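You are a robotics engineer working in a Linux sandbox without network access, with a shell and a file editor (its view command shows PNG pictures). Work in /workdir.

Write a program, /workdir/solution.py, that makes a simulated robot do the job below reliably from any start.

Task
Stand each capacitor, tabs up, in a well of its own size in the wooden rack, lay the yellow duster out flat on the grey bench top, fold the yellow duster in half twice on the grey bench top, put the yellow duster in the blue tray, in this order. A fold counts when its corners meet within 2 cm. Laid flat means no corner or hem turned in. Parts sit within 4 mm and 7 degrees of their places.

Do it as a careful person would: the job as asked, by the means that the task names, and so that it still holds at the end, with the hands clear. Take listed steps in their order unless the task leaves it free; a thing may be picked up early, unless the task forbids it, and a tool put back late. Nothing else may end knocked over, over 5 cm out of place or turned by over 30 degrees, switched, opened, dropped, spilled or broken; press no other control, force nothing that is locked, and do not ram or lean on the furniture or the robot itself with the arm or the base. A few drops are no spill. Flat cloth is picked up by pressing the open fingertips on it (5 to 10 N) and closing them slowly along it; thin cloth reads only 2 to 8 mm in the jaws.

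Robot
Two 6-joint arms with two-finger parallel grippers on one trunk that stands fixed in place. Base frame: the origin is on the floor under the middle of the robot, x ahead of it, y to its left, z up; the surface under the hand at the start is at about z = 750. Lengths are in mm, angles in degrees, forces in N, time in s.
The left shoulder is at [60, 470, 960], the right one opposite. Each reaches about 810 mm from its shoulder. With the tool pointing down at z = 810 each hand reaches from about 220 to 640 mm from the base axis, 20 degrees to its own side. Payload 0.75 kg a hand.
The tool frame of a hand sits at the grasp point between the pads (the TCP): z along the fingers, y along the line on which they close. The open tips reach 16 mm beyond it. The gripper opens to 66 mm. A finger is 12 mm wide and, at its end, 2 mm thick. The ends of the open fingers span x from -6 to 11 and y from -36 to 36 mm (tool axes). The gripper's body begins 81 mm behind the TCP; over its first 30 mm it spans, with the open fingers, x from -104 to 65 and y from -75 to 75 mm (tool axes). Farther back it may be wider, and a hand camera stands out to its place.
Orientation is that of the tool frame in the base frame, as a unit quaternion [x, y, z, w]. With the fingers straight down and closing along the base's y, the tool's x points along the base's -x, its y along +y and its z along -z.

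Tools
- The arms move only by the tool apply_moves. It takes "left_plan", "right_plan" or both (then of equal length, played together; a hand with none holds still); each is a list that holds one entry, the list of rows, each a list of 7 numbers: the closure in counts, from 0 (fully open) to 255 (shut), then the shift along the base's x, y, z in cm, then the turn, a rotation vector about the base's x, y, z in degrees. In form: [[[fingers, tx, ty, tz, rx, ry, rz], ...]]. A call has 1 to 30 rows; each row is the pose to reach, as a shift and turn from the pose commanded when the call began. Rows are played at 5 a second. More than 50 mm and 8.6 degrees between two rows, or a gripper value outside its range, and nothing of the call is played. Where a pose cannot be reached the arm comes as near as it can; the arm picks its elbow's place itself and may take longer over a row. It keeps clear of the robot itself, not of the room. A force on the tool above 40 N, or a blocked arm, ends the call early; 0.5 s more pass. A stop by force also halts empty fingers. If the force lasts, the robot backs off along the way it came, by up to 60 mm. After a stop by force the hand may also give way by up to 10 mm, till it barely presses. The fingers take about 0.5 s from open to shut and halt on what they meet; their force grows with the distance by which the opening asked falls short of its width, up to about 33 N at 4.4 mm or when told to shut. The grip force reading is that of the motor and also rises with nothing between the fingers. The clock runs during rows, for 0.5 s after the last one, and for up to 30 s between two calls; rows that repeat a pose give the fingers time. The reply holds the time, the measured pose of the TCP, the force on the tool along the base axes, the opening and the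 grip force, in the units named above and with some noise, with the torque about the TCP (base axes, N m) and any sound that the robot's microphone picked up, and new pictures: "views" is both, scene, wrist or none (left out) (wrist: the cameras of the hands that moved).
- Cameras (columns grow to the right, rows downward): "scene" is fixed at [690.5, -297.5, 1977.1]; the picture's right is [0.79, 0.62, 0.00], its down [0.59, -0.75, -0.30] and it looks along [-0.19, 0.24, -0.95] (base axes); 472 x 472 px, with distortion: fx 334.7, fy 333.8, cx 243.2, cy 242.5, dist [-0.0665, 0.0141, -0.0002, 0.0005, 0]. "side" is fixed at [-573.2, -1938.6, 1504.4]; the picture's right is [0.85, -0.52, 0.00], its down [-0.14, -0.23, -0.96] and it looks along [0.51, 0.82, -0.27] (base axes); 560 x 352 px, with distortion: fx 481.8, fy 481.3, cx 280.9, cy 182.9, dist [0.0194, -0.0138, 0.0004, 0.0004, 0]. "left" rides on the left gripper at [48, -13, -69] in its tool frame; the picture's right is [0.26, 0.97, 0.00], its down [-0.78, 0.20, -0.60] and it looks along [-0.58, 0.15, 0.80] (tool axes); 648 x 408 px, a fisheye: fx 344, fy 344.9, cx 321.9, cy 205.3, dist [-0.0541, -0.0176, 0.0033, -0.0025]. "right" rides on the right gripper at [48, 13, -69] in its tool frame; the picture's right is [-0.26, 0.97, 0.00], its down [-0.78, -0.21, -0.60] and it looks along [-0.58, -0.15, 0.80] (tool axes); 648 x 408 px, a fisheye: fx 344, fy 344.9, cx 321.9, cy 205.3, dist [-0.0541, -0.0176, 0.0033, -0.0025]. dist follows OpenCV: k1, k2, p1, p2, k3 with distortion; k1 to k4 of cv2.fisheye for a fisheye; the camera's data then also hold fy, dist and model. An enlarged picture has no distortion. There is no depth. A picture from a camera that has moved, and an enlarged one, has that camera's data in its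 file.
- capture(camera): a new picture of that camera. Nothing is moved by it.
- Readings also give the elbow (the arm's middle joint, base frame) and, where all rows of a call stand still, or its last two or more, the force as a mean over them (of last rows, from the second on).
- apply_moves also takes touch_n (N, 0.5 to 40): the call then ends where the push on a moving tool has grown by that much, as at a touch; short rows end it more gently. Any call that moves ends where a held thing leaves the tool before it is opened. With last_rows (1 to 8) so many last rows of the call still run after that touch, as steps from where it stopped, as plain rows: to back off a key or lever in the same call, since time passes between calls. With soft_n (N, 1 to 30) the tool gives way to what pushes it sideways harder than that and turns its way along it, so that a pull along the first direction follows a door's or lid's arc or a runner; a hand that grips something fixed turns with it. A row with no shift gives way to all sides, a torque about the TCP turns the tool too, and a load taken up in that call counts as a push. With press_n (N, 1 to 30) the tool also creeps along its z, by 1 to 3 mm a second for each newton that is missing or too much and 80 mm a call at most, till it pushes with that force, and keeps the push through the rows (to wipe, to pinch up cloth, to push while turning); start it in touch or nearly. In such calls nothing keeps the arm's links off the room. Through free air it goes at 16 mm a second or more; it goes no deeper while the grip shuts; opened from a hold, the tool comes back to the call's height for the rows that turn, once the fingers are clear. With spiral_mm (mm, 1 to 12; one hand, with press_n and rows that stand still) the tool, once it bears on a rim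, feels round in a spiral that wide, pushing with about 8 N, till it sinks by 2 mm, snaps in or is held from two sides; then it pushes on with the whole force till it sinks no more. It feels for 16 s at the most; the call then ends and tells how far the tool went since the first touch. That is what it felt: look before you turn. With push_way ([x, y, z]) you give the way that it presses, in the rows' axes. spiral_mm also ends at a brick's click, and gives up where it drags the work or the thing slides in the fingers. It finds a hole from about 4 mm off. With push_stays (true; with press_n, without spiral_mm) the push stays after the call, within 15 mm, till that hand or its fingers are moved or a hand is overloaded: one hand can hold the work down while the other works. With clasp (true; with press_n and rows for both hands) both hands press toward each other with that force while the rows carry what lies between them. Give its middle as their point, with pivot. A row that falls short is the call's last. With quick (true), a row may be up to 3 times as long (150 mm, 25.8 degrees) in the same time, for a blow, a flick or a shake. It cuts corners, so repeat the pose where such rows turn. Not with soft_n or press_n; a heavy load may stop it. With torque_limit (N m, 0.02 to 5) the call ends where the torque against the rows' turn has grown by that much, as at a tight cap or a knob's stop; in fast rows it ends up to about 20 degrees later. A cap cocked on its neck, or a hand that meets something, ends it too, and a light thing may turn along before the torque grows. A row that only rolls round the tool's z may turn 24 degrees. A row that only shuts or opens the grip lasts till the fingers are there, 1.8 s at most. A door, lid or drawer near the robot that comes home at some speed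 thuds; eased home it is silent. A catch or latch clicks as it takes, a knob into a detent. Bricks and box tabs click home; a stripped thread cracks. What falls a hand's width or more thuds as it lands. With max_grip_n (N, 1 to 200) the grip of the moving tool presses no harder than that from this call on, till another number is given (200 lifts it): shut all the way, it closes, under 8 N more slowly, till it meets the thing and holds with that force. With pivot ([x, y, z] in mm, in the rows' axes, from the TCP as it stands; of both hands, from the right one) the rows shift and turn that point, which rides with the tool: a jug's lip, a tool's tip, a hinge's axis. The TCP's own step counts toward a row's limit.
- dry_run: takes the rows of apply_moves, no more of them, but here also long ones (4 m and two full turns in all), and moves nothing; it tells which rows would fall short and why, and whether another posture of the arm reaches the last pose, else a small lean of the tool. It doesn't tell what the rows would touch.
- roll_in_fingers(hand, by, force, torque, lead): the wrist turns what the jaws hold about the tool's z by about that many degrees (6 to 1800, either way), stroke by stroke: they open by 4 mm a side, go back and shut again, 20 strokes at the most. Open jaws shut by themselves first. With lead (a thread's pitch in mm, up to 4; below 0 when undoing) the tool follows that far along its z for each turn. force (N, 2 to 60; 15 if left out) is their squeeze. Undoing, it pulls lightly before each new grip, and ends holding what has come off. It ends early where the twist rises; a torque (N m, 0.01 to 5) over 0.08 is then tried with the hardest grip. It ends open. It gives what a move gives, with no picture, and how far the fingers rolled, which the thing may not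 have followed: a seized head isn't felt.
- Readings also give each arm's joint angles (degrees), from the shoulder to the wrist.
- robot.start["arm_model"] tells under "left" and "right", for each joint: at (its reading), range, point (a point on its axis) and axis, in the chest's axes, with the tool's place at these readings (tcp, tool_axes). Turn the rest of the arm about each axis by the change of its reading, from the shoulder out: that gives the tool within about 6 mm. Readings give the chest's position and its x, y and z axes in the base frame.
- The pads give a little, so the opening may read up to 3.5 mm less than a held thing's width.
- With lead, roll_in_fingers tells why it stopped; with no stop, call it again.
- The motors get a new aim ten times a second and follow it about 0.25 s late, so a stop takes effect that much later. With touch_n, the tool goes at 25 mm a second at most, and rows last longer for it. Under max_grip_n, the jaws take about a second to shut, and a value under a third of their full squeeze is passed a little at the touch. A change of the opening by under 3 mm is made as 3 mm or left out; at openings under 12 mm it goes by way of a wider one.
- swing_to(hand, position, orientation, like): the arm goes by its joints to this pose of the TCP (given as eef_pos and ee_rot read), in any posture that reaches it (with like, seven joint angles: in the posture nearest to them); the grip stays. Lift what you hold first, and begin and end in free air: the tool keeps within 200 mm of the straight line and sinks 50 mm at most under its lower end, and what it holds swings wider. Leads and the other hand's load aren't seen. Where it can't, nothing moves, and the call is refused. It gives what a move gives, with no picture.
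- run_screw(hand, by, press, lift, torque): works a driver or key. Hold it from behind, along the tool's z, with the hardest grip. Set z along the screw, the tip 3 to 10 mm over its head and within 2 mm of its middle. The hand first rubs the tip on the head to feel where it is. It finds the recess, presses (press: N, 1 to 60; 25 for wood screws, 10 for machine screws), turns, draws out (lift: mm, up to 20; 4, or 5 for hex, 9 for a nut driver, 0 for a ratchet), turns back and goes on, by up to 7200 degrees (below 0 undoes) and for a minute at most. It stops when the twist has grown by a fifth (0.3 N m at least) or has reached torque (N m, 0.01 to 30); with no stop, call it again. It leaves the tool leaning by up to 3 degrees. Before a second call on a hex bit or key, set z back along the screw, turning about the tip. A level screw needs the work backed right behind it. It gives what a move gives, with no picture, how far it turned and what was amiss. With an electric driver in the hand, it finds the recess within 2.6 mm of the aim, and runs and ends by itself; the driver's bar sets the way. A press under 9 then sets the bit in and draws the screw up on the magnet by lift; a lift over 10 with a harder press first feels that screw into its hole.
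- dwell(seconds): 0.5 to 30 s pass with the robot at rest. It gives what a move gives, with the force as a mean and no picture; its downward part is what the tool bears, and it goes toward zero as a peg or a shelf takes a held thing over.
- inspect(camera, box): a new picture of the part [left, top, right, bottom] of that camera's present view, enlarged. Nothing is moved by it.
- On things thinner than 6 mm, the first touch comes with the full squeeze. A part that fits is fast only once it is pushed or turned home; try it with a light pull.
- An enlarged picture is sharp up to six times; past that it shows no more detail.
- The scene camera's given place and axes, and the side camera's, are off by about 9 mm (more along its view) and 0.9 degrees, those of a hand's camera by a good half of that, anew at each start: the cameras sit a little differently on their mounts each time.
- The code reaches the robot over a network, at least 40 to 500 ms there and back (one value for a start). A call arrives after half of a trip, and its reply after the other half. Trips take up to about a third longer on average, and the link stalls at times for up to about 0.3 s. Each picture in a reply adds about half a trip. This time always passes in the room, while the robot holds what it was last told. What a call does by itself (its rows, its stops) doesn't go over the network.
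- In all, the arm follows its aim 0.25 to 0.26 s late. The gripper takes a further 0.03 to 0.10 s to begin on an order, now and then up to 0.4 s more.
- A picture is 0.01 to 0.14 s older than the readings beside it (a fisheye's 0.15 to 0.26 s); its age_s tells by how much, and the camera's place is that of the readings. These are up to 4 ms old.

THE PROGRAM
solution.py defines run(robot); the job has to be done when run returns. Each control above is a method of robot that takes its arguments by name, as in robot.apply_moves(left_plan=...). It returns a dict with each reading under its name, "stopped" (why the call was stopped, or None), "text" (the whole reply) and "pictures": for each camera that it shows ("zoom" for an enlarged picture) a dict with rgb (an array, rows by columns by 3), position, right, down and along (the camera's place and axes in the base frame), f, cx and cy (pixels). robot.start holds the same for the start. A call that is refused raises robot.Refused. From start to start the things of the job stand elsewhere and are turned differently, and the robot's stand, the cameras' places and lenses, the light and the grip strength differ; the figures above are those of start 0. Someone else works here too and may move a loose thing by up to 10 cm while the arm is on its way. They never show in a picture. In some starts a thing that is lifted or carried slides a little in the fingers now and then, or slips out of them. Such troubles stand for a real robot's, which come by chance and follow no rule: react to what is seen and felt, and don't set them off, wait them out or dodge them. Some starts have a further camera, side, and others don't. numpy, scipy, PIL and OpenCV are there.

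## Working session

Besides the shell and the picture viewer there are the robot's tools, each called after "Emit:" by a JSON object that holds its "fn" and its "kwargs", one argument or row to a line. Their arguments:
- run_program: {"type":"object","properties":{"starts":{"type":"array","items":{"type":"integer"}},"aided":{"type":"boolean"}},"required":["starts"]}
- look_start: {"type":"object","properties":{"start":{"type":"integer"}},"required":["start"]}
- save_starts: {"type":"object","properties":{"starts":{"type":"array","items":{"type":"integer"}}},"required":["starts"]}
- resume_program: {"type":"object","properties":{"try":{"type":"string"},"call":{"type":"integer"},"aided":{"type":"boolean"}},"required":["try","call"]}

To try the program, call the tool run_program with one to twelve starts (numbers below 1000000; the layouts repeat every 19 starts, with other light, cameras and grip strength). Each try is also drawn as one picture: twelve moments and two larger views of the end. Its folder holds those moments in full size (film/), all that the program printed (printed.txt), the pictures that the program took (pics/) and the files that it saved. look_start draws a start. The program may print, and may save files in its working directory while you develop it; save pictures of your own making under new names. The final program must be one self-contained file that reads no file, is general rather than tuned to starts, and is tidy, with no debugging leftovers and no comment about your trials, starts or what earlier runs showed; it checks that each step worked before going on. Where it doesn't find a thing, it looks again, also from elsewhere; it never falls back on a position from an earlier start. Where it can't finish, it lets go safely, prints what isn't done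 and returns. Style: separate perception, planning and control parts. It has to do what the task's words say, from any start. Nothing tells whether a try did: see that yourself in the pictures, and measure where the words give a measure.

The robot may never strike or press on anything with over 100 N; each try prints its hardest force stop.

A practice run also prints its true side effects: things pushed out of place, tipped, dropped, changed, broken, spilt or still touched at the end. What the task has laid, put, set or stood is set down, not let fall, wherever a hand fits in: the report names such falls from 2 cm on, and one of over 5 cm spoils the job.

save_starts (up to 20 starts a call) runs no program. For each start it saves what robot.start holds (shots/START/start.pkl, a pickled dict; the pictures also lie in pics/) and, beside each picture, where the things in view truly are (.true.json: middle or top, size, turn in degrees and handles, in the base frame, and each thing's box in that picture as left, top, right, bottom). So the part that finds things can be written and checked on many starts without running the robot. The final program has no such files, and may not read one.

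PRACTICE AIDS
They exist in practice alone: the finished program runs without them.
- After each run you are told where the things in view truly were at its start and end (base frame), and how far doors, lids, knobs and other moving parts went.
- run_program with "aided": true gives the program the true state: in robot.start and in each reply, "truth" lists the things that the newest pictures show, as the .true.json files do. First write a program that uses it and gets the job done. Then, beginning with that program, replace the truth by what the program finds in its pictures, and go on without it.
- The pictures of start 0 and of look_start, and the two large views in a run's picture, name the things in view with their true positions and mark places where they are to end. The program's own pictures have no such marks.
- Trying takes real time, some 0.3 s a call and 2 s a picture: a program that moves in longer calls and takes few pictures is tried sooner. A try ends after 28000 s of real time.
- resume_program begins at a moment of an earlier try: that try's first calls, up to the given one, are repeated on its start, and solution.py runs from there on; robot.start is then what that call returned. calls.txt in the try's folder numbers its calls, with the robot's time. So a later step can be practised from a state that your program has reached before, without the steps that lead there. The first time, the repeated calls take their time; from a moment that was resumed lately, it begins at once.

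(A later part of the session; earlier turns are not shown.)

```bash
cd /workdir && cat src/m_folding.py src/z_run.py dev_n1.py dev_m0.py
```

```text
# ======================================================================================================
# The job: folding the duster, and putting it away
# ======================================================================================================

FOLDED_Z = CLOTH_Z + 7.0
RIDGE_SLACK = 25.0                           # the width that a ridge takes up: enough for steep flanks, too little to topple


def aim_as_planned(rig, room, plan, lies_right):
    """Sees that the duster lies right and takes the hands over their places, anew if it is moved meanwhile."""
    for _ in range(4):
        footprint = look_afresh(rig, room)
        if not lies_right(footprint):
            raise Trouble('its outline is not as it should be')
        touches = plan(room, rig.arms, footprint)
        if aim(rig, touches, footprint):
            return touches, footprint
    raise Trouble('the hands do not see the duster where it should be')


def aim_inside_edge(rig, room, touch, inward, depth):
    """The touch, moved to this depth inside the edge that the hand's camera sees below it."""
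    return moved_to(room, touch, edge_near(rig.look(touch.arm), touch.point, inward) + depth * inward)


def fold_away(rig, room):
    """Lifts the duster by the middles of its long edges, and lays the halves down together, away from the robot."""
    touches, _ = aim_as_planned(rig, room, first_fold_touches, lies_flat)
    rise, lay = first_fold_routes(room, touches)
    pinch_up(rig, touches, 9)
    carry_duster(rig, rise, 110)
    carry_duster(rig, lay, 110)
    release(rig, *rig.arms)


def raise_ridge(rig, room):
    """Pushes a ridge up along the second fold's line, in short strokes so that the lower layer follows; gives the footprint."""
    touches, footprint = aim_as_planned(rig, room, second_fold_touches, lies_halved)
    width, wanted = footprint.near_width(), RIDGE_SLACK
    for _ in range(4):
        press_on(rig, touches, (8, 6))
        closing = min(wanted + 1, 23) * np.array([0.2, 0.4, 0.6, 0.8, 1, 1, 1])
        slide_along(rig, touches, [1] * len(closing), (8, 6), [touch.opening for touch in touches] - closing[:, None])
        lift_off(rig, *rig.arms)
        footprint = look_afresh(rig, room)
        wanted = RIDGE_SLACK - width + footprint.near_width()
        if wanted < 5:
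            return footprint
        touches = second_fold_touches(room, rig.arms, footprint)
        aim(rig, touches, footprint)
    raise Trouble('its lower layer does not rise')


def grip_ridge(rig, room, footprint):
    """Shuts the fingers on both ends of the ridge, at the height where its flanks are steepest."""
    for _ in range(3):
        crease, edge = ridge_touches(room, rig.arms, footprint)
        hover(rig, [crease, edge])
        touches = crease, aim_inside_edge(rig, room, edge, edge.way, 10.0)
        rig.move({touch.arm: [touch.pose(30), touch.pose(11.5)] for touch in touches}, speed=60)
        rig.grip({edge.arm: 0.0}, 8)
        if holds_cloth(edge.arm):            # this end comes first, as a grip at the crease may draw it away
            rig.grip({crease.arm: 0.0}, 8)
            return touches
        release(rig, *rig.arms)
        footprint = look_afresh(rig, room)
    raise Trouble('the fingers miss the ridge')


def fold_rightward(rig, room):
    """Lifts the halved duster by the line that halves it again, and lays it down toward the tray.

    Fingers that shut on two flat layers may take up only the upper one, so they shut on a ridge that runs through both.
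    """
    touches = grip_ridge(rig, room, raise_ridge(rig, room))
    rise, lay = second_fold_routes(room, touches)
    carry_duster(rig, {touch.arm: [touch.pose(25)] for touch in touches}, 30)
    carry_duster(rig, rise, 110)
    carry_duster(rig, lay, 100)
    release(rig, *rig.arms)


def draw_into_tray(rig, room):
    """Draws the folded duster into the tray; if it slips from the fingers on the way, it is gripped again."""
    arm, footprint = rig.right, look_afresh(rig, room, FOLDED_Z)
    if not lies_quartered(footprint):
        raise Trouble('its outline is not as it should be')
    for _ in range(4):
        try:
            touch = crease_touch(room, arm, footprint)
            hover(rig, [touch])
            touch = aim_inside_edge(rig, room, touch, touch.left, touch.opening / 2 - 4)
            route = tray_route(room, touch)
            pinch_up(rig, [touch], 4)
            carry_duster(rig, {arm: route}, 110)
            release(rig, arm)
        except Trouble as trouble:
            if holds_cloth(arm):
                raise
            print(f'Gripping the folded duster again: {trouble}.')
            release(rig, arm)
        footprint = look_afresh(rig, room, FOLDED_Z + TRAY_FLOOR_Z - BENCH_Z)
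        if not lies_quartered(footprint, 10):
            raise Trouble('it has come unfolded')
        if room.in_tray(footprint.points, margin=4).all():
            return
    raise Trouble('it does not come to lie in the tray')


def fold_and_stow(rig, room):
    """Lays the duster out, folds it twice and puts it in the tray; if it comes out wrong, all that is done anew."""
    for _ in range(6):
        lay_out_flat(rig, room)
        try:
            fold_away(rig, room)
            fold_rightward(rig, room)
            return draw_into_tray(rig, room)
        except Trouble as trouble:
            print(f'Laying the duster out anew: {trouble}.')
    raise Trouble('the duster does not fold neatly')


# ======================================================================================================
# The whole job
# ======================================================================================================

def let_go_safely(rig, room):
    """Sets down what the hands hold, and takes them clear."""
    try:
        put_down(rig, room)
        stand_back(rig)
    except Trouble as trouble:
        print(f'The hands stay where they are: {trouble}.')


def run(robot):
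    rig, room = Rig(robot), None
    undone = ['standing the capacitors in their wells', 'laying out, folding and stowing the duster']
    try:
        room, views = survey(rig)
        rack_capacitors(rig, room, views)
        del undone[0]
        fold_and_stow(rig, room)
        print('The job is done.')
    except Trouble as trouble:
        print(f'Stopping: {trouble}. Not done: {"; ".join(undone)}.')
        if room is not None:
            let_go_safely(rig, room)
def _cc(r,a):
    rig,room,cap,hold=a[:4]
    return f'{cap.kind.name} slide {pose_change(inverse(hold.taken)@hold.pose)[[0,2,4]]} {r} rack {room.rack[:2,3]} {np.degrees(yaw_of(room.rack)):.1f} op {rig.left.opening}'
F2={'carry_capacitor':_cc,'sight_standing':lambda r,a:f'{a[2].kind.name} {a[2].foot} -> {r}',
 'list_capacitors':lambda r,a:[(c.kind.name,*I(c.foot[:2]),c.well) for c in r],
 'photograph_rack':lambda r,a:(len(r[0]),len(r[1])),'calibrate':lambda r,a:(r[1][:2,3],r[2].astype(int)),
 'next_transfer':lambda r,a:r and (r[0].kind.name,)+tuple(map(float,r[1:])),'next_shift':lambda r,a:r and r[0].kind.name,
 'stand_in_well':lambda r,a:'','scout':lambda r,a:'','shift_capacitor':lambda r,a:''}
def safe(f):
    def g(*a):
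        try: return f(*a)
        except Exception as e: return f'(fmt {e!r})'
    return g
FMT.update(F2); trace(*F2)
for n in FMT: FMT[n]=safe(FMT[n])
PH=['']
def zoom(a,tag=''):
    v=rig.look(a,carry(a.pose,TIP)+30*box_corners(np.array([2.,2]))+5*UP+(-8,0,0)); save_view(v,f'z{SPY.before+len(SPY.log):04d}_{tag}.png')
def phase(n):
    f=globals()[n]
    def g(*a,**k):
        PH[0]=n
        try: return f(*a,**k)
        finally: PH[0]=''
    globals()[n]=g
for n in ('fold_away','fold_rightward','draw_into_tray'): phase(n)
F3={'raise_ridge':lambda r,a:'','grip_ridge':lambda r,a:hands(),'release':lambda r,a:'','draw_into_tray':lambda r,a:''}
for n in F3: FMT[n]=safe(F3[n])
trace(*F3)
_nw=Footprint.near_width
def near_width(s):
    r=_nw(s); print('    near_width %.1f'%r); return r
Footprint.near_width=near_width
_grip=Rig.grip
def grip(s,o,*a,**k):
    if PH[0]=='fold_rightward' and R in o and o[R]==0: zoom(R,'low'); print('      low',hands())
    _grip(s,o,*a,**k)
    if PH[0]=='fold_rightward' and 0 in o.values(): hs('shut')
Rig.grip=grip
after('gather',lambda n,r,a:PH[0] and print('      gathered',hands()))
after('grip_ridge',lambda n,r,a:zoom(R,n))
after('press_on',lambda n,r,a:PH[0]=='draw_into_tray' and (print('      pressed',hands()),zoom(R,n)))
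after('pinch_up',lambda n,r,a:PH[0]=='draw_into_tray' and (zoom(R,n),hs(n)))
after('aim_inside_edge',lambda n,r,a:None)
after('carry_duster',lambda n,r,a:PH[0] and (a[2] if len(a)>2 else 0)>50 and hs(PH[0]))
_rel=release
def release(rig,*arms):
    if PH[0]: print('      releasing',hands())
    _rel(rig,*arms)
for n in ('raise_edge',): after(n,lambda n,r,a:snap(n))
NT[:]=0,6
NL=[0]
_print2=print
def print(*a,**k):
    _print2(*a,**k)
    if str(a[0]).startswith('Laying'):
        NL[0]+=1
        if NL[0]>=2: raise Stop()
def run(robot):
    global SPY,rig,room,L,R,E
    SPY=Spy(robot); rig=Rig(SPY); L,R=rig.arms
    try:
        room,views=survey(rig); E={'room':room}; gauge()
        save_state(rig,'surveyed',views=views,**E)
        rack_capacitors(rig,room,views); save('racked')
        fold_and_stow(rig,room); print('DONE')
    except (Trouble,Stop) as e: print('GAVE UP',e)
    hs('END'); save('end')
def begin(robot,path):
    global SPY,rig,room,L,R,E
    rig,E=load_state(robot,'/workdir/runs/'+path+'.pkl'); SPY=rig.robot; room=E['room']; L,R=rig.arms
    for a in rig.arms: a.guessed=getattr(a,'guessed',False)
    return rig
def gauge():
    if 'T' not in E:
        rig.overview(); rk=SPY.truth['wooden capacitor rack']; tr=SPY.truth['blue tray']
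        a=np.array(rk['centre'][:2])-tr['centre'][:2]; b=room.rack[:2,3]-room.tray[:2,3]
        dy=bearing(b)-bearing(a); E['T']=level_pose(*room.rack[:2,3],0,dy)@inverse(level_pose(*rk['centre'][:2],0,0)); print('gauge',pose_change(E['T']))
    return E['T']
def tc(new=False):
    if new: SPY.capture(camera='scene')
    return carry(E['T'],np.array(SPY.truth['yellow duster']['own_corners']))
def I(x): return np.round(np.asarray(x,float)).astype(int).tolist()
def hands(): return f"L{I(L.tip)} {L.opening} R{I(R.tip)} {R.opening}"
def save(name): save_state(rig,name,**E)
def snap(tag):
    near,mid=lane(room); rig.overview(at_height(np.array([near+190,mid])+circle(290,8)[0][:,:2],750.)); print('   *',tag,'call',SPY.before+len(SPY.log),I(tc()),hands())
def tstr(t): return None if t is None else f"{t.arm.side} {I(t.point[:2])} yaw {t.yaw:.0f} lean {t.lean:.0f}"
FMT.update(look_at_duster=lambda r,a:f"area {r.area/1e3:.1f} frame {I(r.frame()[1])} "+' '.join(f"{I(c.point[:2])}/{c.likeness:.2f}/{c.blunt:.0f}" for c in r.corners())+f" truth {I(tc())} spread {spread(tc())}",
  first_touch=lambda r,a:tstr(r),apex_touch=lambda r,a:tstr(r),far_corner_touches=lambda r,a:r and [tstr(t) for t in r],
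  lowest_grip=lambda r,a:r and (I(r[0]),I(r[1]),I(r[2])),lowest_tip=lambda r,a:f"{I(r)} truth {I(tc()[tc()[:,2].argmin()])}",
  first_fold_touches=lambda r,a:[tstr(t) for t in r],second_fold_touches=lambda r,a:[tstr(t) for t in r],crease_touch=lambda r,a:tstr(r),aim_inside_edge=lambda r,a:(tstr(a[2]),tstr(r)),lies_flat=lambda r,a:r,lies_halved=lambda r,a:r,lies_quartered=lambda r,a:r,
  aim=lambda r,a:(r,[tstr(t) for t in a[1]]),follow_furniture=lambda r,a:(I(a[1].tray[:2,3]),I(a[1].rack[:2,3])))
for n in 'pinch_up hang_up take_lowest_corner hold_level raise_edge lay_away put_down open_pleats drag'.split(): FMT[n]=lambda r,a:hands()
_drift=Footprint.drift
def drift(s,*a):
    k=cv2.minMaxLoc; got=[]
    def m(c): got.append(k(c)[0]); return k(c)
    cv2.minMaxLoc=m
    try: r=_drift(s,*a)
    finally: cv2.minMaxLoc=k
    print('    drift',r,'cost %.3f'%got[0]); return r
Footprint.drift=drift
trace(*[n for n in FMT if n in globals()])

def spread(c): return round(max(np.linalg.norm(a-b) for a in c for b in c))
def hs(tag,ref=None):
    c=tc(True); t=np.zeros(3) if ref is None else ref.tip; d=c-t
    print('   #',tag,'x',I(d[:,0]),'y',I(d[:,1]),'z',I(d[:,2]),'spread',spread(c),L.opening,R.opening,'top',SPY.truth['yellow duster'].get('top',''))

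def after(n,fn):
    f=globals()[n]
    def g(*a,**k):
        r=f(*a,**k); fn(n,r,a); return r
    globals()[n]=g
NSAVE=[0]
def keep(n,r,a): NSAVE[0]+=1; save(f'{NSAVE[0]:02d}_{n}')
for n in ('lay_out_flat','fold_away','fold_rightward','take_by_short_edge'): after(n,keep)

class Stop(BaseException): pass
_print=print; NT=[0,2]
def print(*a,**k):
    _print(*a,**k)
    if str(a[0]).startswith(('Taking','Laying')):
        NT[0]+=1
        if NT[0]>=NT[1]: raise Stop()
```

```bash
cd /workdir && cat src/a_head.py src/e_duster.py src/h_control.py
```

```text
"""Rack the capacitors, lay the duster out flat, fold it twice and put it in the tray.

Parts of this file: geometry, perception, calibration, planning, control, and the job itself.
Lengths are in mm. Angles are in radians unless a name or a comment says degrees. Poses are 4 x 4 matrices.
"""
import copy
import itertools
from contextlib import suppress
from dataclasses import dataclass, field, replace

import cv2
import numpy as np
from scipy import ndimage
from scipy.optimize import least_squares
from scipy.spatial import cKDTree
from scipy.spatial.transform import Rotation

BENCH_Z = 750.0
BENCH_SIZE = np.array([680.0, 1040.0])
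WALL_GAP = 15.0                              # between the bench's left edge and the wall
RACK_SIZE = np.array([230.0, 130.0, 28.0])
RACK_TOP_Z = BENCH_Z + RACK_SIZE[2]
LABEL_SIZE, LABEL_Y = (26.0, 9.0), -55.6     # the coloured mark before each pair of wells
WELL_DEPTH = 20.0
WELL_PLAY = 0.3                              # a well's radius less that of its capacitor
TRAY_SIZE = np.array([280.0, 230.0, 30.0])
TRAY_FLOOR_Z = BENCH_Z + 4.0
CARD_SIZE = np.array([193.0, 420.0, 265.0])  # the instruction card, which stands like a tent
CARD_RIDGE = 135.0                           # behind its front foot
DUSTER_SIZE = np.array([392.0, 294.0])
CHECK, STRIPE = 48.7, 8.0                    # the duster's pattern: each check has a stripe along two of its sides
CLOTH_Z = BENCH_Z + 1.5
TAB_HEIGHT = 9.0
TIP_REACH = 16.0                             # of the fingertips beyond the TCP
FULL_OPENING = 66.0
PAD = np.array([2.0, 0.0, 8.0])              # where the fingers bear on a rigid thing, in the tool frame
TIP = np.array([2.0, 0.0, TIP_REACH])        # between the fingers' ends, in the tool frame
AHEAD, RIGHTWARD, UP = np.diag([1.0, -1.0, 1.0])


@dataclass(frozen=True)
class Kind:
    """A size of capacitor, and the place of its two wells along the rack."""
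    name: str
    radius: float
    height: float
    lid: float                               # radius of the dark disc that bears the tabs
    well_x: float


KINDS = (Kind('blue', 12.5, 55.0, 10.2, -87.5), Kind('white', 15.0, 62.0, 12.7, -33.5),
         Kind('silver', 17.5, 70.0, 15.2, 24.5), Kind('black', 20.0, 76.7, 20.0, 86.5))
WELLS = tuple((kind, np.array([kind.well_x, y, 0.0])) for kind in KINDS for y in (35.5, -22.5))


class Trouble(Exception):
    """A step could not be done."""


class Slip(Trouble):
    """A move ended because what was between the fingers has left them."""



# ======================================================================================================
# Perception: the duster
# ======================================================================================================

def stripe_colour(rgb):
    return ramp(-shares(rgb)[0], -0.8, -0.6)


def cloth_pattern(rgb):
    return np.stack([cloth_colour(rgb), cloth_colour(rgb) * stripe_colour(rgb)], -1)


@dataclass(eq=False)
class Corner:
    """A corner of the duster's outline."""
    point: np.ndarray
    sides: np.ndarray                        # the two directions that lead away from it
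    likeness: float                          # of the pattern to that at a true corner
    blunt: float                             # how much of its tip is missing

    @property
    def inward(self):
        return unit(self.sides.sum(0))

    @property
    def true(self):
        return self.likeness > 0.6


class Footprint:
    """The duster as it lies on a level, from pictures and their masks; each picture fills in what those before it hide."""

    def __init__(self, pictures, grid):
        self.grid, self.seen = grid, np.zeros(grid.points.shape[:2], bool)
        self.rgb = np.full(grid.points.shape, GREY, np.float32)
        for view, hidden in pictures:
            new = (view.sample(grid.points, ~hidden) > 0.99) & ~self.seen
            self.rgb[new] = view.sample(grid.points, smooth(view.rgb, 0.5))[new]
            self.seen |= new
        cloth = cv2.morphologyEx((cloth_colour(self.rgb) > 0.5).astype(np.uint8), cv2.MORPH_OPEN, np.ones((3, 3)))
        contours = [each for each in cv2.findContours(cloth, cv2.RETR_EXTERNAL, cv2.CHAIN_APPROX_NONE)[0]
                    if cv2.contourArea(each) * grid.step ** 2 > 600 and self._yellow_within(each)]
        self.cloth = cv2.drawContours(np.zeros_like(cloth), contours, -1, 1, cv2.FILLED) > 0
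        self.outlines = [grid.point(each[:, 0]) for each in contours]

    def _yellow_within(self, contour):
        inside = cv2.drawContours(np.zeros(self.seen.shape, np.uint8), [contour], -1, 1, cv2.FILLED) > 0
        return np.mean(blueness(self.rgb[inside]) < -0.42) > 0.2

    @property
    def points(self):
        return self.grid.points[self.cloth]

    @property
    def area(self):
        return self.cloth.sum() * self.grid.step ** 2

    def value(self, image, points):
        return values_at(image, self.grid.cell(points), 0.0)

    def depth(self):
        """How far each cell lies inside the outline."""
        return cv2.distanceTransform(self.cloth.astype(np.uint8), cv2.DIST_L2, 3) * self.grid.step

    def unseen_border(self):
        """Points of the outline at which the duster may go on out of sight."""
        points = np.vstack(self.outlines + [np.zeros((0, 3))])
        return points[self.value(cv2.erode(self.seen.astype(np.uint8), np.ones((5, 5)), borderValue=0), points) < 0.5]

    def _likeness(self, point, sides):
        u, v = np.meshgrid(np.arange(2.0, 64.0), np.arange(2.0, 64.0))
        points = point + u[..., None] * sides[0] + v[..., None] * sides[1]
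        shown = self.value(self.cloth, points) > 0.99
        if shown.mean() < 0.6:
            return 0.0
        stripes = self.value(stripe_colour(self.rgb), points)[shown]
        patterns = [smooth(((u + a) % CHECK < STRIPE) | ((v + b) % CHECK < STRIPE), 2.0)[shown]
                    for a, b in itertools.product((0, STRIPE), repeat=2)]
        return max(unit(stripes - stripes.mean()) @ unit(pattern - pattern.mean()) for pattern in patterns)

    def _corner_at(self, line, index):
        reach = np.linalg.norm(line - line[index], axis=1)
        arms = []
        for way in (-1, 1):
            run = (index + way * np.arange(min(len(line), int(60 / self.grid.step)))) % len(line)
            run = run[:np.argmax(np.r_[reach[run], np.inf] > 32)]
            points = line[run[reach[run] > 6]]
            if len(points) < 8:
                return None
            _, spread, axes = np.linalg.svd(points - points.mean(0), full_matrices=False)
            if spread[1] > 1.3 * np.sqrt(len(points)) or self.value(self.seen, points + 3 * unit(line[index] - line.mean(0))).mean() < 0.6:
                return None
            arms.append((points.mean(0), axes[0] * np.sign(axes[0] @ (points.mean(0) - line[index]))))
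        (first, first_way), (second, second_way) = arms
        if abs(first_way @ second_way) > 0.45:
            return None
        sides = np.array([first_way, second_way])
        point = first + first_way * np.linalg.solve((sides * [[1], [-1]]).T[:2], (second - first)[:2])[0]
        blunt = flat_distance(line, point).min()
        if blunt > 9 or self.value(self.cloth, (point + 15 * sides.sum(0))[None])[0] < 0.5:
            return None
        return Corner(point, sides, self._likeness(point, sides), blunt)

    def corners(self):
        """The outline's square corners, the truest first."""
        found, span = [], int(20 / self.grid.step)
        for line in self.outlines:
            sharpness = np.sum(unit(np.roll(line, span, 0) - line) * unit(np.roll(line, -span, 0) - line), 1)
            for index in np.argsort(-sharpness):
                if sharpness[index] < -0.6:
                    break
                if sharpness[index] >= sharpness.take(np.arange(index - span // 2, index + span // 2), mode='wrap').max():
                    corner = self._corner_at(line, index)
                    if corner is not None and all(flat_distance(corner.point, other.point) > 10 for other in found):
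                        found.append(corner)
        return sorted(found, key=lambda corner: -corner.likeness)

    def rectangle(self, size, tolerance):
        """Four points round the outline, if that is a whole rectangle of this size, its long side first; else None."""
        corners = [corner.point for corner in self.corners() if corner.blunt < 0.55 * tolerance]
        for points in itertools.combinations(corners, 4):
            points = np.array(sorted(points, key=lambda point: bearing(point - np.mean(points, 0))))
            points = np.roll(points, int(flat_distance(points[0], points[1]) < flat_distance(points[1], points[2])), 0)
            lengths = flat_distance(points, np.roll(points, -1, 0))
            sides = outline(points, 4, 0)[0]
            if (np.abs(lengths - np.tile(size, 2)).max() < tolerance
                    and cKDTree(np.vstack(self.outlines)).query(sides)[0].max() < tolerance):
                return points
        return None

    def frame(self):
        """The pose and the size of the least rectangle round the duster; its x is the side that points most ahead."""
        (x, y), size, angle = cv2.minAreaRect(self.points[:, :2].astype(np.float32))
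        pose = level_pose(x, y, self.grid.pose[2, 3], wrapped(np.radians(angle), np.pi / 2))
        return pose, np.ptp(carry(inverse(pose), self.points), axis=0)[:2]

    def chord(self, point, way):
        """The two points at which the line through `point` leaves the duster, the one behind first."""
        strip = Grid(level_pose(*point, bearing(way)), (900, 16), 1.0)
        along = strip.local[0, self.value(self.cloth, strip.points).mean(0) > 0.5, 0]
        if len(along) == 0:
            raise Trouble('the duster is not whole in the picture')
        return point + np.outer(along[[0, -1]], way)

    def near_width(self):
        """The duster's width just inside its near edge."""
        pose, size = self.frame()
        return flat_distance(*self.chord(pose[:3, 3] + (24 - size[0] / 2) * pose[:3, 0], pose[:3, 1]))

    def halving_points(self, way, insets):
        """The line that halves the duster across `way`: its points this far inside the right edge and the left one."""
        across = np.cross(UP, way)
        ends = self.chord(self.frame()[0][:3, 3], across)
        return [self.chord(end + (inset + 10) * inward, way).mean(0) - 10 * inward
                for end, inset, inward in zip(ends, insets, (across, -across))]

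    def follows(self, point, way):
        """How well the stripes round `point` run along and across `way`, from -1 to 1."""
        patch = Grid(level_pose(*point, bearing(way)), (70, 70), 1.0)
        across, along = np.gradient(smooth(self.value(stripe_colour(self.rgb), patch.points), 1.5))
        slopes = along + 1j * across
        return np.cos(np.angle(np.sum(slopes ** 4 / (np.abs(slopes) ** 2 + 1e-9))))

    def drift(self, view, hidden, point, window):
        """By how much a close view shows the duster shifted near `point`; None if it shows something else there."""
        near, wide = (Grid(make_pose(at_height(point, self.grid.pose[2, 3])), (size, size), 1.0) for size in (window, window + 30))
        shown = (view.sample(near.points, ~hidden) > 0.99).astype(np.float32)
        known = smooth(cloth_pattern(self.value(self.rgb, wide.points)), 1.2)
        seen = smooth(cloth_pattern(view.sample(near.points, smooth(view.rgb, 1.0))), 1.2)
        costs = cv2.matchTemplate(known, seen, cv2.TM_SQDIFF, mask=shown) / max(shown.sum(), 1.0)
        cost, _, cell, _ = cv2.minMaxLoc(costs)
        shift = np.r_[wide.half - near.half - cell, 0.0]
        return shift if cost < 0.07 and np.abs(shift).max() < 14 else None


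def edge_near(view, point, way):
    """Where a close view shows the duster beginning along `way` from `point`."""
    strip = Grid(level_pose(*point, bearing(way)), (90, 40), 0.5)
    cloth = ndimage.binary_opening(cloth_colour(view.sample(strip.points, smooth(view.rgb, 0.7))) > 0.4, np.ones((1, 6)))
    rows = cloth.any(1) & ~cloth[:, 0]
    if rows.mean() < 0.5:
        raise Trouble('its edge is not where it should be')
    return point + np.percentile(strip.local[0, cloth[rows].argmax(1), 0], 15) * way


class Silhouette:
    """The duster that hangs from `top`, as a camera beside its lower end sees it."""

    def __init__(self, view, hidden, top):
        warmth = -blueness(smooth(view.rgb, 0.8))
        parts, _ = ndimage.label((warmth > np.clip(np.median(warmth), -0.05, 0.08) + 0.16) & ~hidden)
        self.origin, self.rays = view.position, view.rays(np.argwhere(parts)[:, ::-1])
        self.way = unit(at_height(top - self.origin, 0.0))
        self.left = np.cross(UP, self.way)
        aside, up = self._passing(top)
        labels, below = parts[parts > 0], (np.abs(aside) < 90) & (up > -400) & (up < 0)
        if below.sum() < 200:
            raise Trouble('the hanging duster is not in sight')
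        self.rays = self.rays[labels == np.bincount(labels[below]).argmax()]

    def _passing(self, point):
        """How far to the left of `point`, and how far above it, each ray passes."""
        spots = self.origin - point + self.rays * (self.way @ (point - self.origin) / np.maximum(self.rays @ self.way, 0.05))[:, None]
        return spots @ self.left, spots[:, 2]

    def tips(self, near):
        """The rays to the few lowest tips of the outline."""
        aside, up = self._passing(near)
        order = np.argsort(up)
        rim = order[np.unique(np.round(aside[order] / 3), return_index=True)[1]]
        tips = rim[up[rim] == ndimage.minimum_filter1d(up[rim], 9)]
        return self.rays[tips[np.argsort(up[tips])[:4]]]

    def section(self, point):
        """How far to the left of `point` the nearest part at its height begins and ends."""
        aside, up = self._passing(point)
        aside = np.sort(aside[np.abs(up) < np.abs(up).min() + 5])
        run = min(np.split(aside, np.flatnonzero(np.diff(aside) > 4) + 1), key=lambda run: np.abs(run).min())
        return run[[0, -1]]


def lowest_tip(silhouettes, top):
    """The lowest point on which several silhouettes agree."""
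    origins = np.array([each.origin for each in silhouettes])
    tips = [crossing(origins, np.array(rays)) for rays in itertools.product(*(each.tips(top) for each in silhouettes))]
    return min(tips, key=lambda tip: tip[0][2] + 8 * max(0.0, tip[1] - 3) + 2 * max(0.0, flat_distance(tip[0], top) - 110))[0]


def place_above_tip(silhouettes, tip, height):
    """A point of the hanging duster at this height, as near to its lowest tip as there is room for the fingers."""
    point, sides, asides = at_height(tip, height), np.array([each.left for each in silhouettes]), []
    for each in silhouettes:
        ends = each.section(point)
        asides.append(np.clip(np.clip(0, *ends) + np.array([-18, 18]), *ends).mean())
    return point + np.linalg.solve(sides.T @ sides + 0.1 * np.eye(3), sides.T @ asides)


def lies_flat(footprint):
< truncated lines 303-305 >
...e and abs(unit(points[1] - points[0])[0]) > 0.96


def has_size(footprint, least, most):
    size = footprint.frame()[1]
    return bool(np.all((size > least) & (size < most))) and footprint.area > 0.8 * np.prod(least)


def lies_halved(footprint):
    """A layer that lies askew makes the outline larger, and a hem that is turned in makes it smaller."""
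    return has_size(footprint, DUSTER_SIZE / (2, 1) - 7, DUSTER_SIZE / (2, 1) + (18, 11))


def lies_quartered(footprint, play=0.0):
    return has_size(footprint, DUSTER_SIZE / 2 - (8, 5) - play, DUSTER_SIZE / 2 + (22, 16) + play)


# ======================================================================================================
# Control
# ======================================================================================================

ROW_TIME, MOST_ROWS = 0.2, 30
ROW_SHIFT, ROW_TURN = 48.0, np.radians(8.3)
STIFFNESS = np.array([43.0, 265.0, 227.0, 10.0, 37.0, 10.4])  # of the joints, in N m per radian


class Friction:
    """Learns how far from its aim each joint comes to rest: it sags under its load and drags against its motion."""

    def __init__(self):
        # For each joint, in degrees: offset, sag per N m, drag, drag per N m.
        self.terms = np.array([[0, 0, 0.12, 0], [0, 0.11, 0.2, 0.075], [0, 0.05, 0.15, 0.06]] + [[0, 0, 0.25, 0]] * 3)
        self.spread = np.tile(np.diag(np.array([0.15, 0.04, 0.1, 0.02]) ** 2), (6, 1, 1))

    @staticmethod
    def _factors(torques, ways):
        return np.stack([np.ones(6), torques, -ways, -ways * np.abs(torques)], 1)

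    def lag(self, torques, ways):
        return np.radians(np.sum(self._factors(torques, ways) * self.terms, 1))

    def learn(self, torques, ways, lag, travel):
        """Takes in the lag of those joints that came to rest after moving."""
        misses = np.degrees(lag - self.lag(torques, ways))
        for i, factors in enumerate(self._factors(torques, ways)):
            if abs(ways[i]) > 0.9 and abs(misses[i]) < 1.5:
                self.spread[i] += np.diag([1.0, 0, 0.3, 0]) * (0.02 + 0.002 * min(np.degrees(travel), 30)) ** 2
                gain = self.spread[i] @ factors / (factors @ self.spread[i] @ factors + 0.06 ** 2)
                self.terms[i] += gain * misses[i]
                self.terms[i, 2:] = np.maximum(self.terms[i, 2:], 0.0)
                self.spread[i] -= np.outer(gain, factors @ self.spread[i])

    def expect_new_load(self):
        self.spread[:, 0, 0] += np.array([0, 0.3, 0.2, 0.1, 0.2, 0]) ** 2


class Arm:
    """What is known of one arm: its readings, the pose that it was last told, and its grip."""

    def __init__(self, side, start):
        self.side = side
        self.model, self.friction = ArmModel(side, start), Friction()
        self.frame = View(start['pictures'][side])
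        self.bench_colour = bench_colour(self.frame)
        self.command, self.guessed = None, False
        self.closure = 0.0
        self.read(start)

    def read(self, reply):
        joints = np.radians(np.array(reply[self.side + '_joint angles'])[Chain.JOINTS])
        pose, jacobian, _ = self.model.chain.forward(joints)
        miss, shifts = reply[self.side + '_eef_pos'] - pose[:3, 3], jacobian[:3]
        self.joints = joints + shifts.T @ np.linalg.solve(shifts @ shifts.T + 150 ** 2 * np.eye(3), miss)
        self.opening = reply[self.side + '_gripper_width']
        self.grip_force = reply[self.side + '_gripper_force']

    @property
    def pose(self):
        return self.model.tool(self.joints)

    @property
    def position(self):
        return self.pose[:3, 3]

    @property
    def tip(self):
        return carry(self.pose, TIP)

    @property
    def sign(self):
        """The way along y to this arm's own side."""
        return 1 if self.side == 'left' else -1

    def joints_along(self, poses):
        track, joints = [], self.joints
        least = min(np.radians(1), self.model.chain.margin(joints) - np.radians(0.5))
        for pose in poses:
            joints = self.model.joints_for(pose, joints)
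            if joints is None or self.model.chain.margin(joints) < least:
                raise Trouble(f'the {self.side} arm does not reach {np.round(pose[:3, 3])}')
            track.append(joints)
        return np.array(track)

    def aims_along(self, track):
        """Joint aims that make up for sag and drag, and the way in which each joint moves last."""
        aims, ways, former = [], np.zeros(6), self.joints
        for joints in track:
            step = joints - former
            ways = np.where(np.abs(step) > np.radians(0.015), np.sign(step), ways)
            former = np.where(np.abs(step) > np.radians(0.015), joints, former)
            aims.append(joints - self.friction.lag(self.model.chain.weight_torques(joints), ways))
        return aims, ways

    def resting_aim(self, joints):
        """The aim under which the joints stay where they are without creeping."""
        return joints - self.friction.lag(self.model.chain.weight_torques(joints), np.zeros(6))

    def pressing_aim(self, joints, force):
        """The aim under which the fingertips, held up at these joints, press down with this force."""
        pose, jacobian, _ = self.model.chain.forward(joints)
        torques = -force * (jacobian[:3].T + np.cross(jacobian[3:].T, pose[:3, :3] @ TIP)) @ UP / 1000
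        lag = self.friction.lag(self.model.chain.weight_torques(joints), np.clip(torques / 0.3, -1, 1))
        return joints + torques / STIFFNESS - lag

    def row(self, command, closure):
        swing = turn_vector(command[:3, :3] @ self.command[:3, :3].T)
        return [float(value) for value in np.r_[closure, (command[:3, 3] - self.command[:3, 3]) / 10, np.degrees(swing)]]


def closure_for(opening):
    return float(np.clip(255 * (1 - opening / FULL_OPENING), 0, 255))


def separation(first, second):
    """Distance and angle between two poses."""
    return np.linalg.norm(first[:3, 3] - second[:3, 3]), np.linalg.norm(turn_vector(first[:3, :3] @ second[:3, :3].T))


def timed_rows(routes, speed, spin):
    """The poses, row by row, along routes of equally many poses, played together with a gentle start and end."""
    legs = np.array([[separation(a, b) for a, b in zip(route, route[1:])] for route in routes]).max(0)
    ends = np.r_[0, np.cumsum(np.maximum(legs[:, 0] / speed, np.degrees(legs[:, 1]) / spin) + 1e-6)]
    count = int(np.ceil(ends[-1] / ROW_TIME + (0.9 if ends[-1] > 0.05 else 0)))
    paces = np.minimum(1.0, np.minimum(np.arange(1, count + 1), np.arange(count, 0, -1)) / 2)
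    marks = np.interp(np.cumsum(paces) / paces.sum() * ends[-1], ends, np.arange(len(ends)))
    spots = [(min(int(mark), len(legs) - 1), mark - min(int(mark), len(legs) - 1)) for mark in marks]
    return [[blend(route[leg], route[leg + 1], share) for leg, share in spots] for route in routes]


def within_row_limits(starts, commands):
    """The rows of commands for several arms, with more put in wherever a step would be too long."""
    rows, former = [], starts
    for row in zip(*commands):
        steps = np.array([separation(a, b) for a, b in zip(former, row)]) / (ROW_SHIFT, ROW_TURN)
        parts = int(steps.max()) + 1
        rows += [[blend(a, b, (i + 1) / parts) for a, b in zip(former, row)] for i in range(parts)]
        former = row
    return rows


class Rig:
    """The robot's two arms and its cameras. Poses are true ones, as far as the arms' models know."""

    def __init__(self, robot):
        self.robot = robot
        self.left, self.right = self.arms = tuple(Arm(side, robot.start) for side in ('left', 'right'))
        scene = View(robot.start['pictures']['scene'])
        self.scene_pose, self.scene_given, self.scene_colour = scene.pose, scene.pose, bench_colour(scene)
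        self.scene_frame = scene

    def other(self, arm):
        return self.right if arm is self.left else self.left

    def _call(self, control, **arguments):
        try:
            reply = getattr(self.robot, control)(**arguments)
        except self.robot.Refused as refusal:
            raise Trouble(f'{control} was refused: {refusal}') from refusal
        if 'left_joint angles' in reply:
            for arm in self.arms:
                arm.read(reply)
        return reply

    def _swing(self, arm, joints):
        command = arm.model.chain.pose(arm.resting_aim(joints))
        reply = self._call('swing_to', hand=arm.side, position=command[:3, 3].tolist(),
                           orientation=Rotation.from_matrix(command[:3, :3]).as_quat().tolist(),
                           like=np.insert(np.degrees(joints), 2, 0.0).tolist())
        arm.command, arm.guessed = None if reply['stopped'] else command, False

    def know_command(self, arm):
        """Rows count from the pose last told, which a stop or a press changes; a swing on the spot sets it anew."""
        for _ in range(3):
            if arm.command is None or arm.guessed:
                try:
                    self._swing(arm, arm.joints)
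                except Trouble:                   # too near to the other hand: a guess has to do till they are apart
                    if arm.command is None:
                        arm.command, arm.guessed = arm.model.chain.pose(arm.resting_aim(arm.joints)), True
                    return
        if arm.command is None:
            raise Trouble(f'the {arm.side} arm is held up')

    def _play(self, arms, rows, closures=None, **options):
        """Plays rows of commands; gives the last reply."""
        calls = -(-len(rows) // MOST_ROWS)
        for part in np.array_split(np.arange(len(rows)), calls):
            plans = {arm.side + '_plan': [[arm.row(rows[k][i], arm.closure if closures is None else closures[k][i])
                                           for k in part]] for i, arm in enumerate(arms)}
            reply = self._call('apply_moves', **plans, **options)
            for i, arm in enumerate(arms):
                arm.command = None if reply['stopped'] else rows[part[-1]][i]
            if reply['stopped']:
                break
        return reply

    def move(self, routes, speed=160.0, spin=36.0, free=True):
        """Takes each arm through its list of poses; with `free` nothing is to hold the hands back."""
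        arms = list(routes)
        for arm in arms:
            self.know_command(arm)
        timed = timed_rows([[arm.pose] + list(routes[arm]) for arm in arms], speed, spin)
        tracks = [arm.joints_along(poses) for arm, poses in zip(arms, timed)]
        plans = [arm.aims_along(track) for arm, track in zip(arms, tracks)]
        commands = [[arm.model.chain.pose(aim) for aim in aims + [aims[-1], arm.resting_aim(track[-1])]]
                    for arm, track, (aims, _) in zip(arms, tracks, plans)]
        before = [arm.joints for arm in arms]
        reply = self._play(arms, within_row_limits([arm.command for arm in arms], commands))
        if reply['stopped']:
            raise (Slip if 'left the tool' in reply['stopped'] else Trouble)(reply['stopped'])
        for arm, track, (aims, ways), was in zip(arms, tracks, plans, before):
            if np.abs(arm.joints - track[-1]).max() > np.radians(1.4 if free else 4.0):
                arm.command = None                # the robot has changed the order, to keep clear of itself
            elif free:
                moved = np.abs(arm.joints - was) > np.radians(0.08)
                arm.friction.learn(arm.model.chain.weight_torques(arm.joints), ways * moved,
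                                   arm.joints - aims[-1], np.abs(track[-1] - was).max())

    def go(self, arm, *poses, **manner):
        self.move({arm: poses}, **manner)

    def settle(self, arm, pose, tolerance=0.5, tries=4):
        """Corrects the hand's pose till it is within `tolerance` mm."""
        for _ in range(tries):
            distance, angle = separation(arm.pose, pose)
            if distance + 60 * angle < tolerance:
                return
            self.go(arm, pose, speed=60)

    def press(self, routes, forces, openings=None):
        """Takes the fingertips through these poses, one to a row, pressing down with this force, or with a force each.

        `openings` holds the grips' opening for each row, or an opening each.
        """
        arms = list(routes)
        for arm in arms:
            self.know_command(arm)
        commands = [[arm.model.chain.pose(arm.pressing_aim(joints, force)) for joints in arm.joints_along(routes[arm])]
                    for arm, force in zip(arms, np.broadcast_to(forces, len(arms)))]
        rows = within_row_limits([arm.command for arm in arms], commands)
        closures = [[arm.closure for arm in arms]] * len(rows)
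        if openings is not None:
            closures[-len(openings):] = [[closure_for(each) for each in np.broadcast_to(row, len(arms))] for row in openings]
        for arm, closure in zip(arms, closures[-1]):
            arm.closure = closure
        return self._play(arms, rows, closures)

    def grip(self, openings, rows=1, **options):
        """Sets the openings of the hands, which stand still, over so many rows."""
        arms = list(openings)
        for arm in arms:
            self.know_command(arm)
        closures = np.linspace([arm.closure for arm in arms], [closure_for(openings[arm]) for arm in arms], rows + 1)[1:]
        for arm, closure in zip(arms, closures[-1]):
            arm.closure = closure
        self._play(arms, [[arm.command for arm in arms]] * rows, closures, **options)

    def look(self, arm, points=None):
        """A picture from a hand's camera, enlarged round `points` if they are given."""
        if points is None:
            view = View(self._call('capture', camera=arm.side)['pictures'][arm.side])
            arm.bench_colour = bench_colour(view, arm.bench_colour)
            arm.joints = arm.model.joints_behind(view, arm.joints)
            pose = arm.pose @ arm.model.seat
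        else:
            box = arm.frame.placed(arm.pose @ arm.model.seat).box_round(points)
            view = View(self._call('inspect', camera=arm.side, box=box)['pictures']['zoom'])
            arm.bench_colour = bench_colour(view, arm.bench_colour)
            pose = arm.pose @ arm.model.seat @ inverse(arm.model.chain.pose(arm.joints) @ arm.model.mount) @ view.pose
        view.rgb *= GREY / arm.bench_colour
        return view.placed(pose)

    def overview(self, points=None):
        """A picture from the scene camera, enlarged round `points` if they are given."""
        if points is None:
            view = View(self._call('capture', camera='scene')['pictures']['scene'])
        else:
            box = self.scene_frame.placed(self.scene_pose).box_round(points)
            view = View(self._call('inspect', camera='scene', box=box)['pictures']['zoom'])
        self.scene_colour = bench_colour(view, self.scene_colour)
        view.rgb *= GREY / self.scene_colour
        return view.placed(self.scene_pose @ inverse(self.scene_given) @ view.pose)
```

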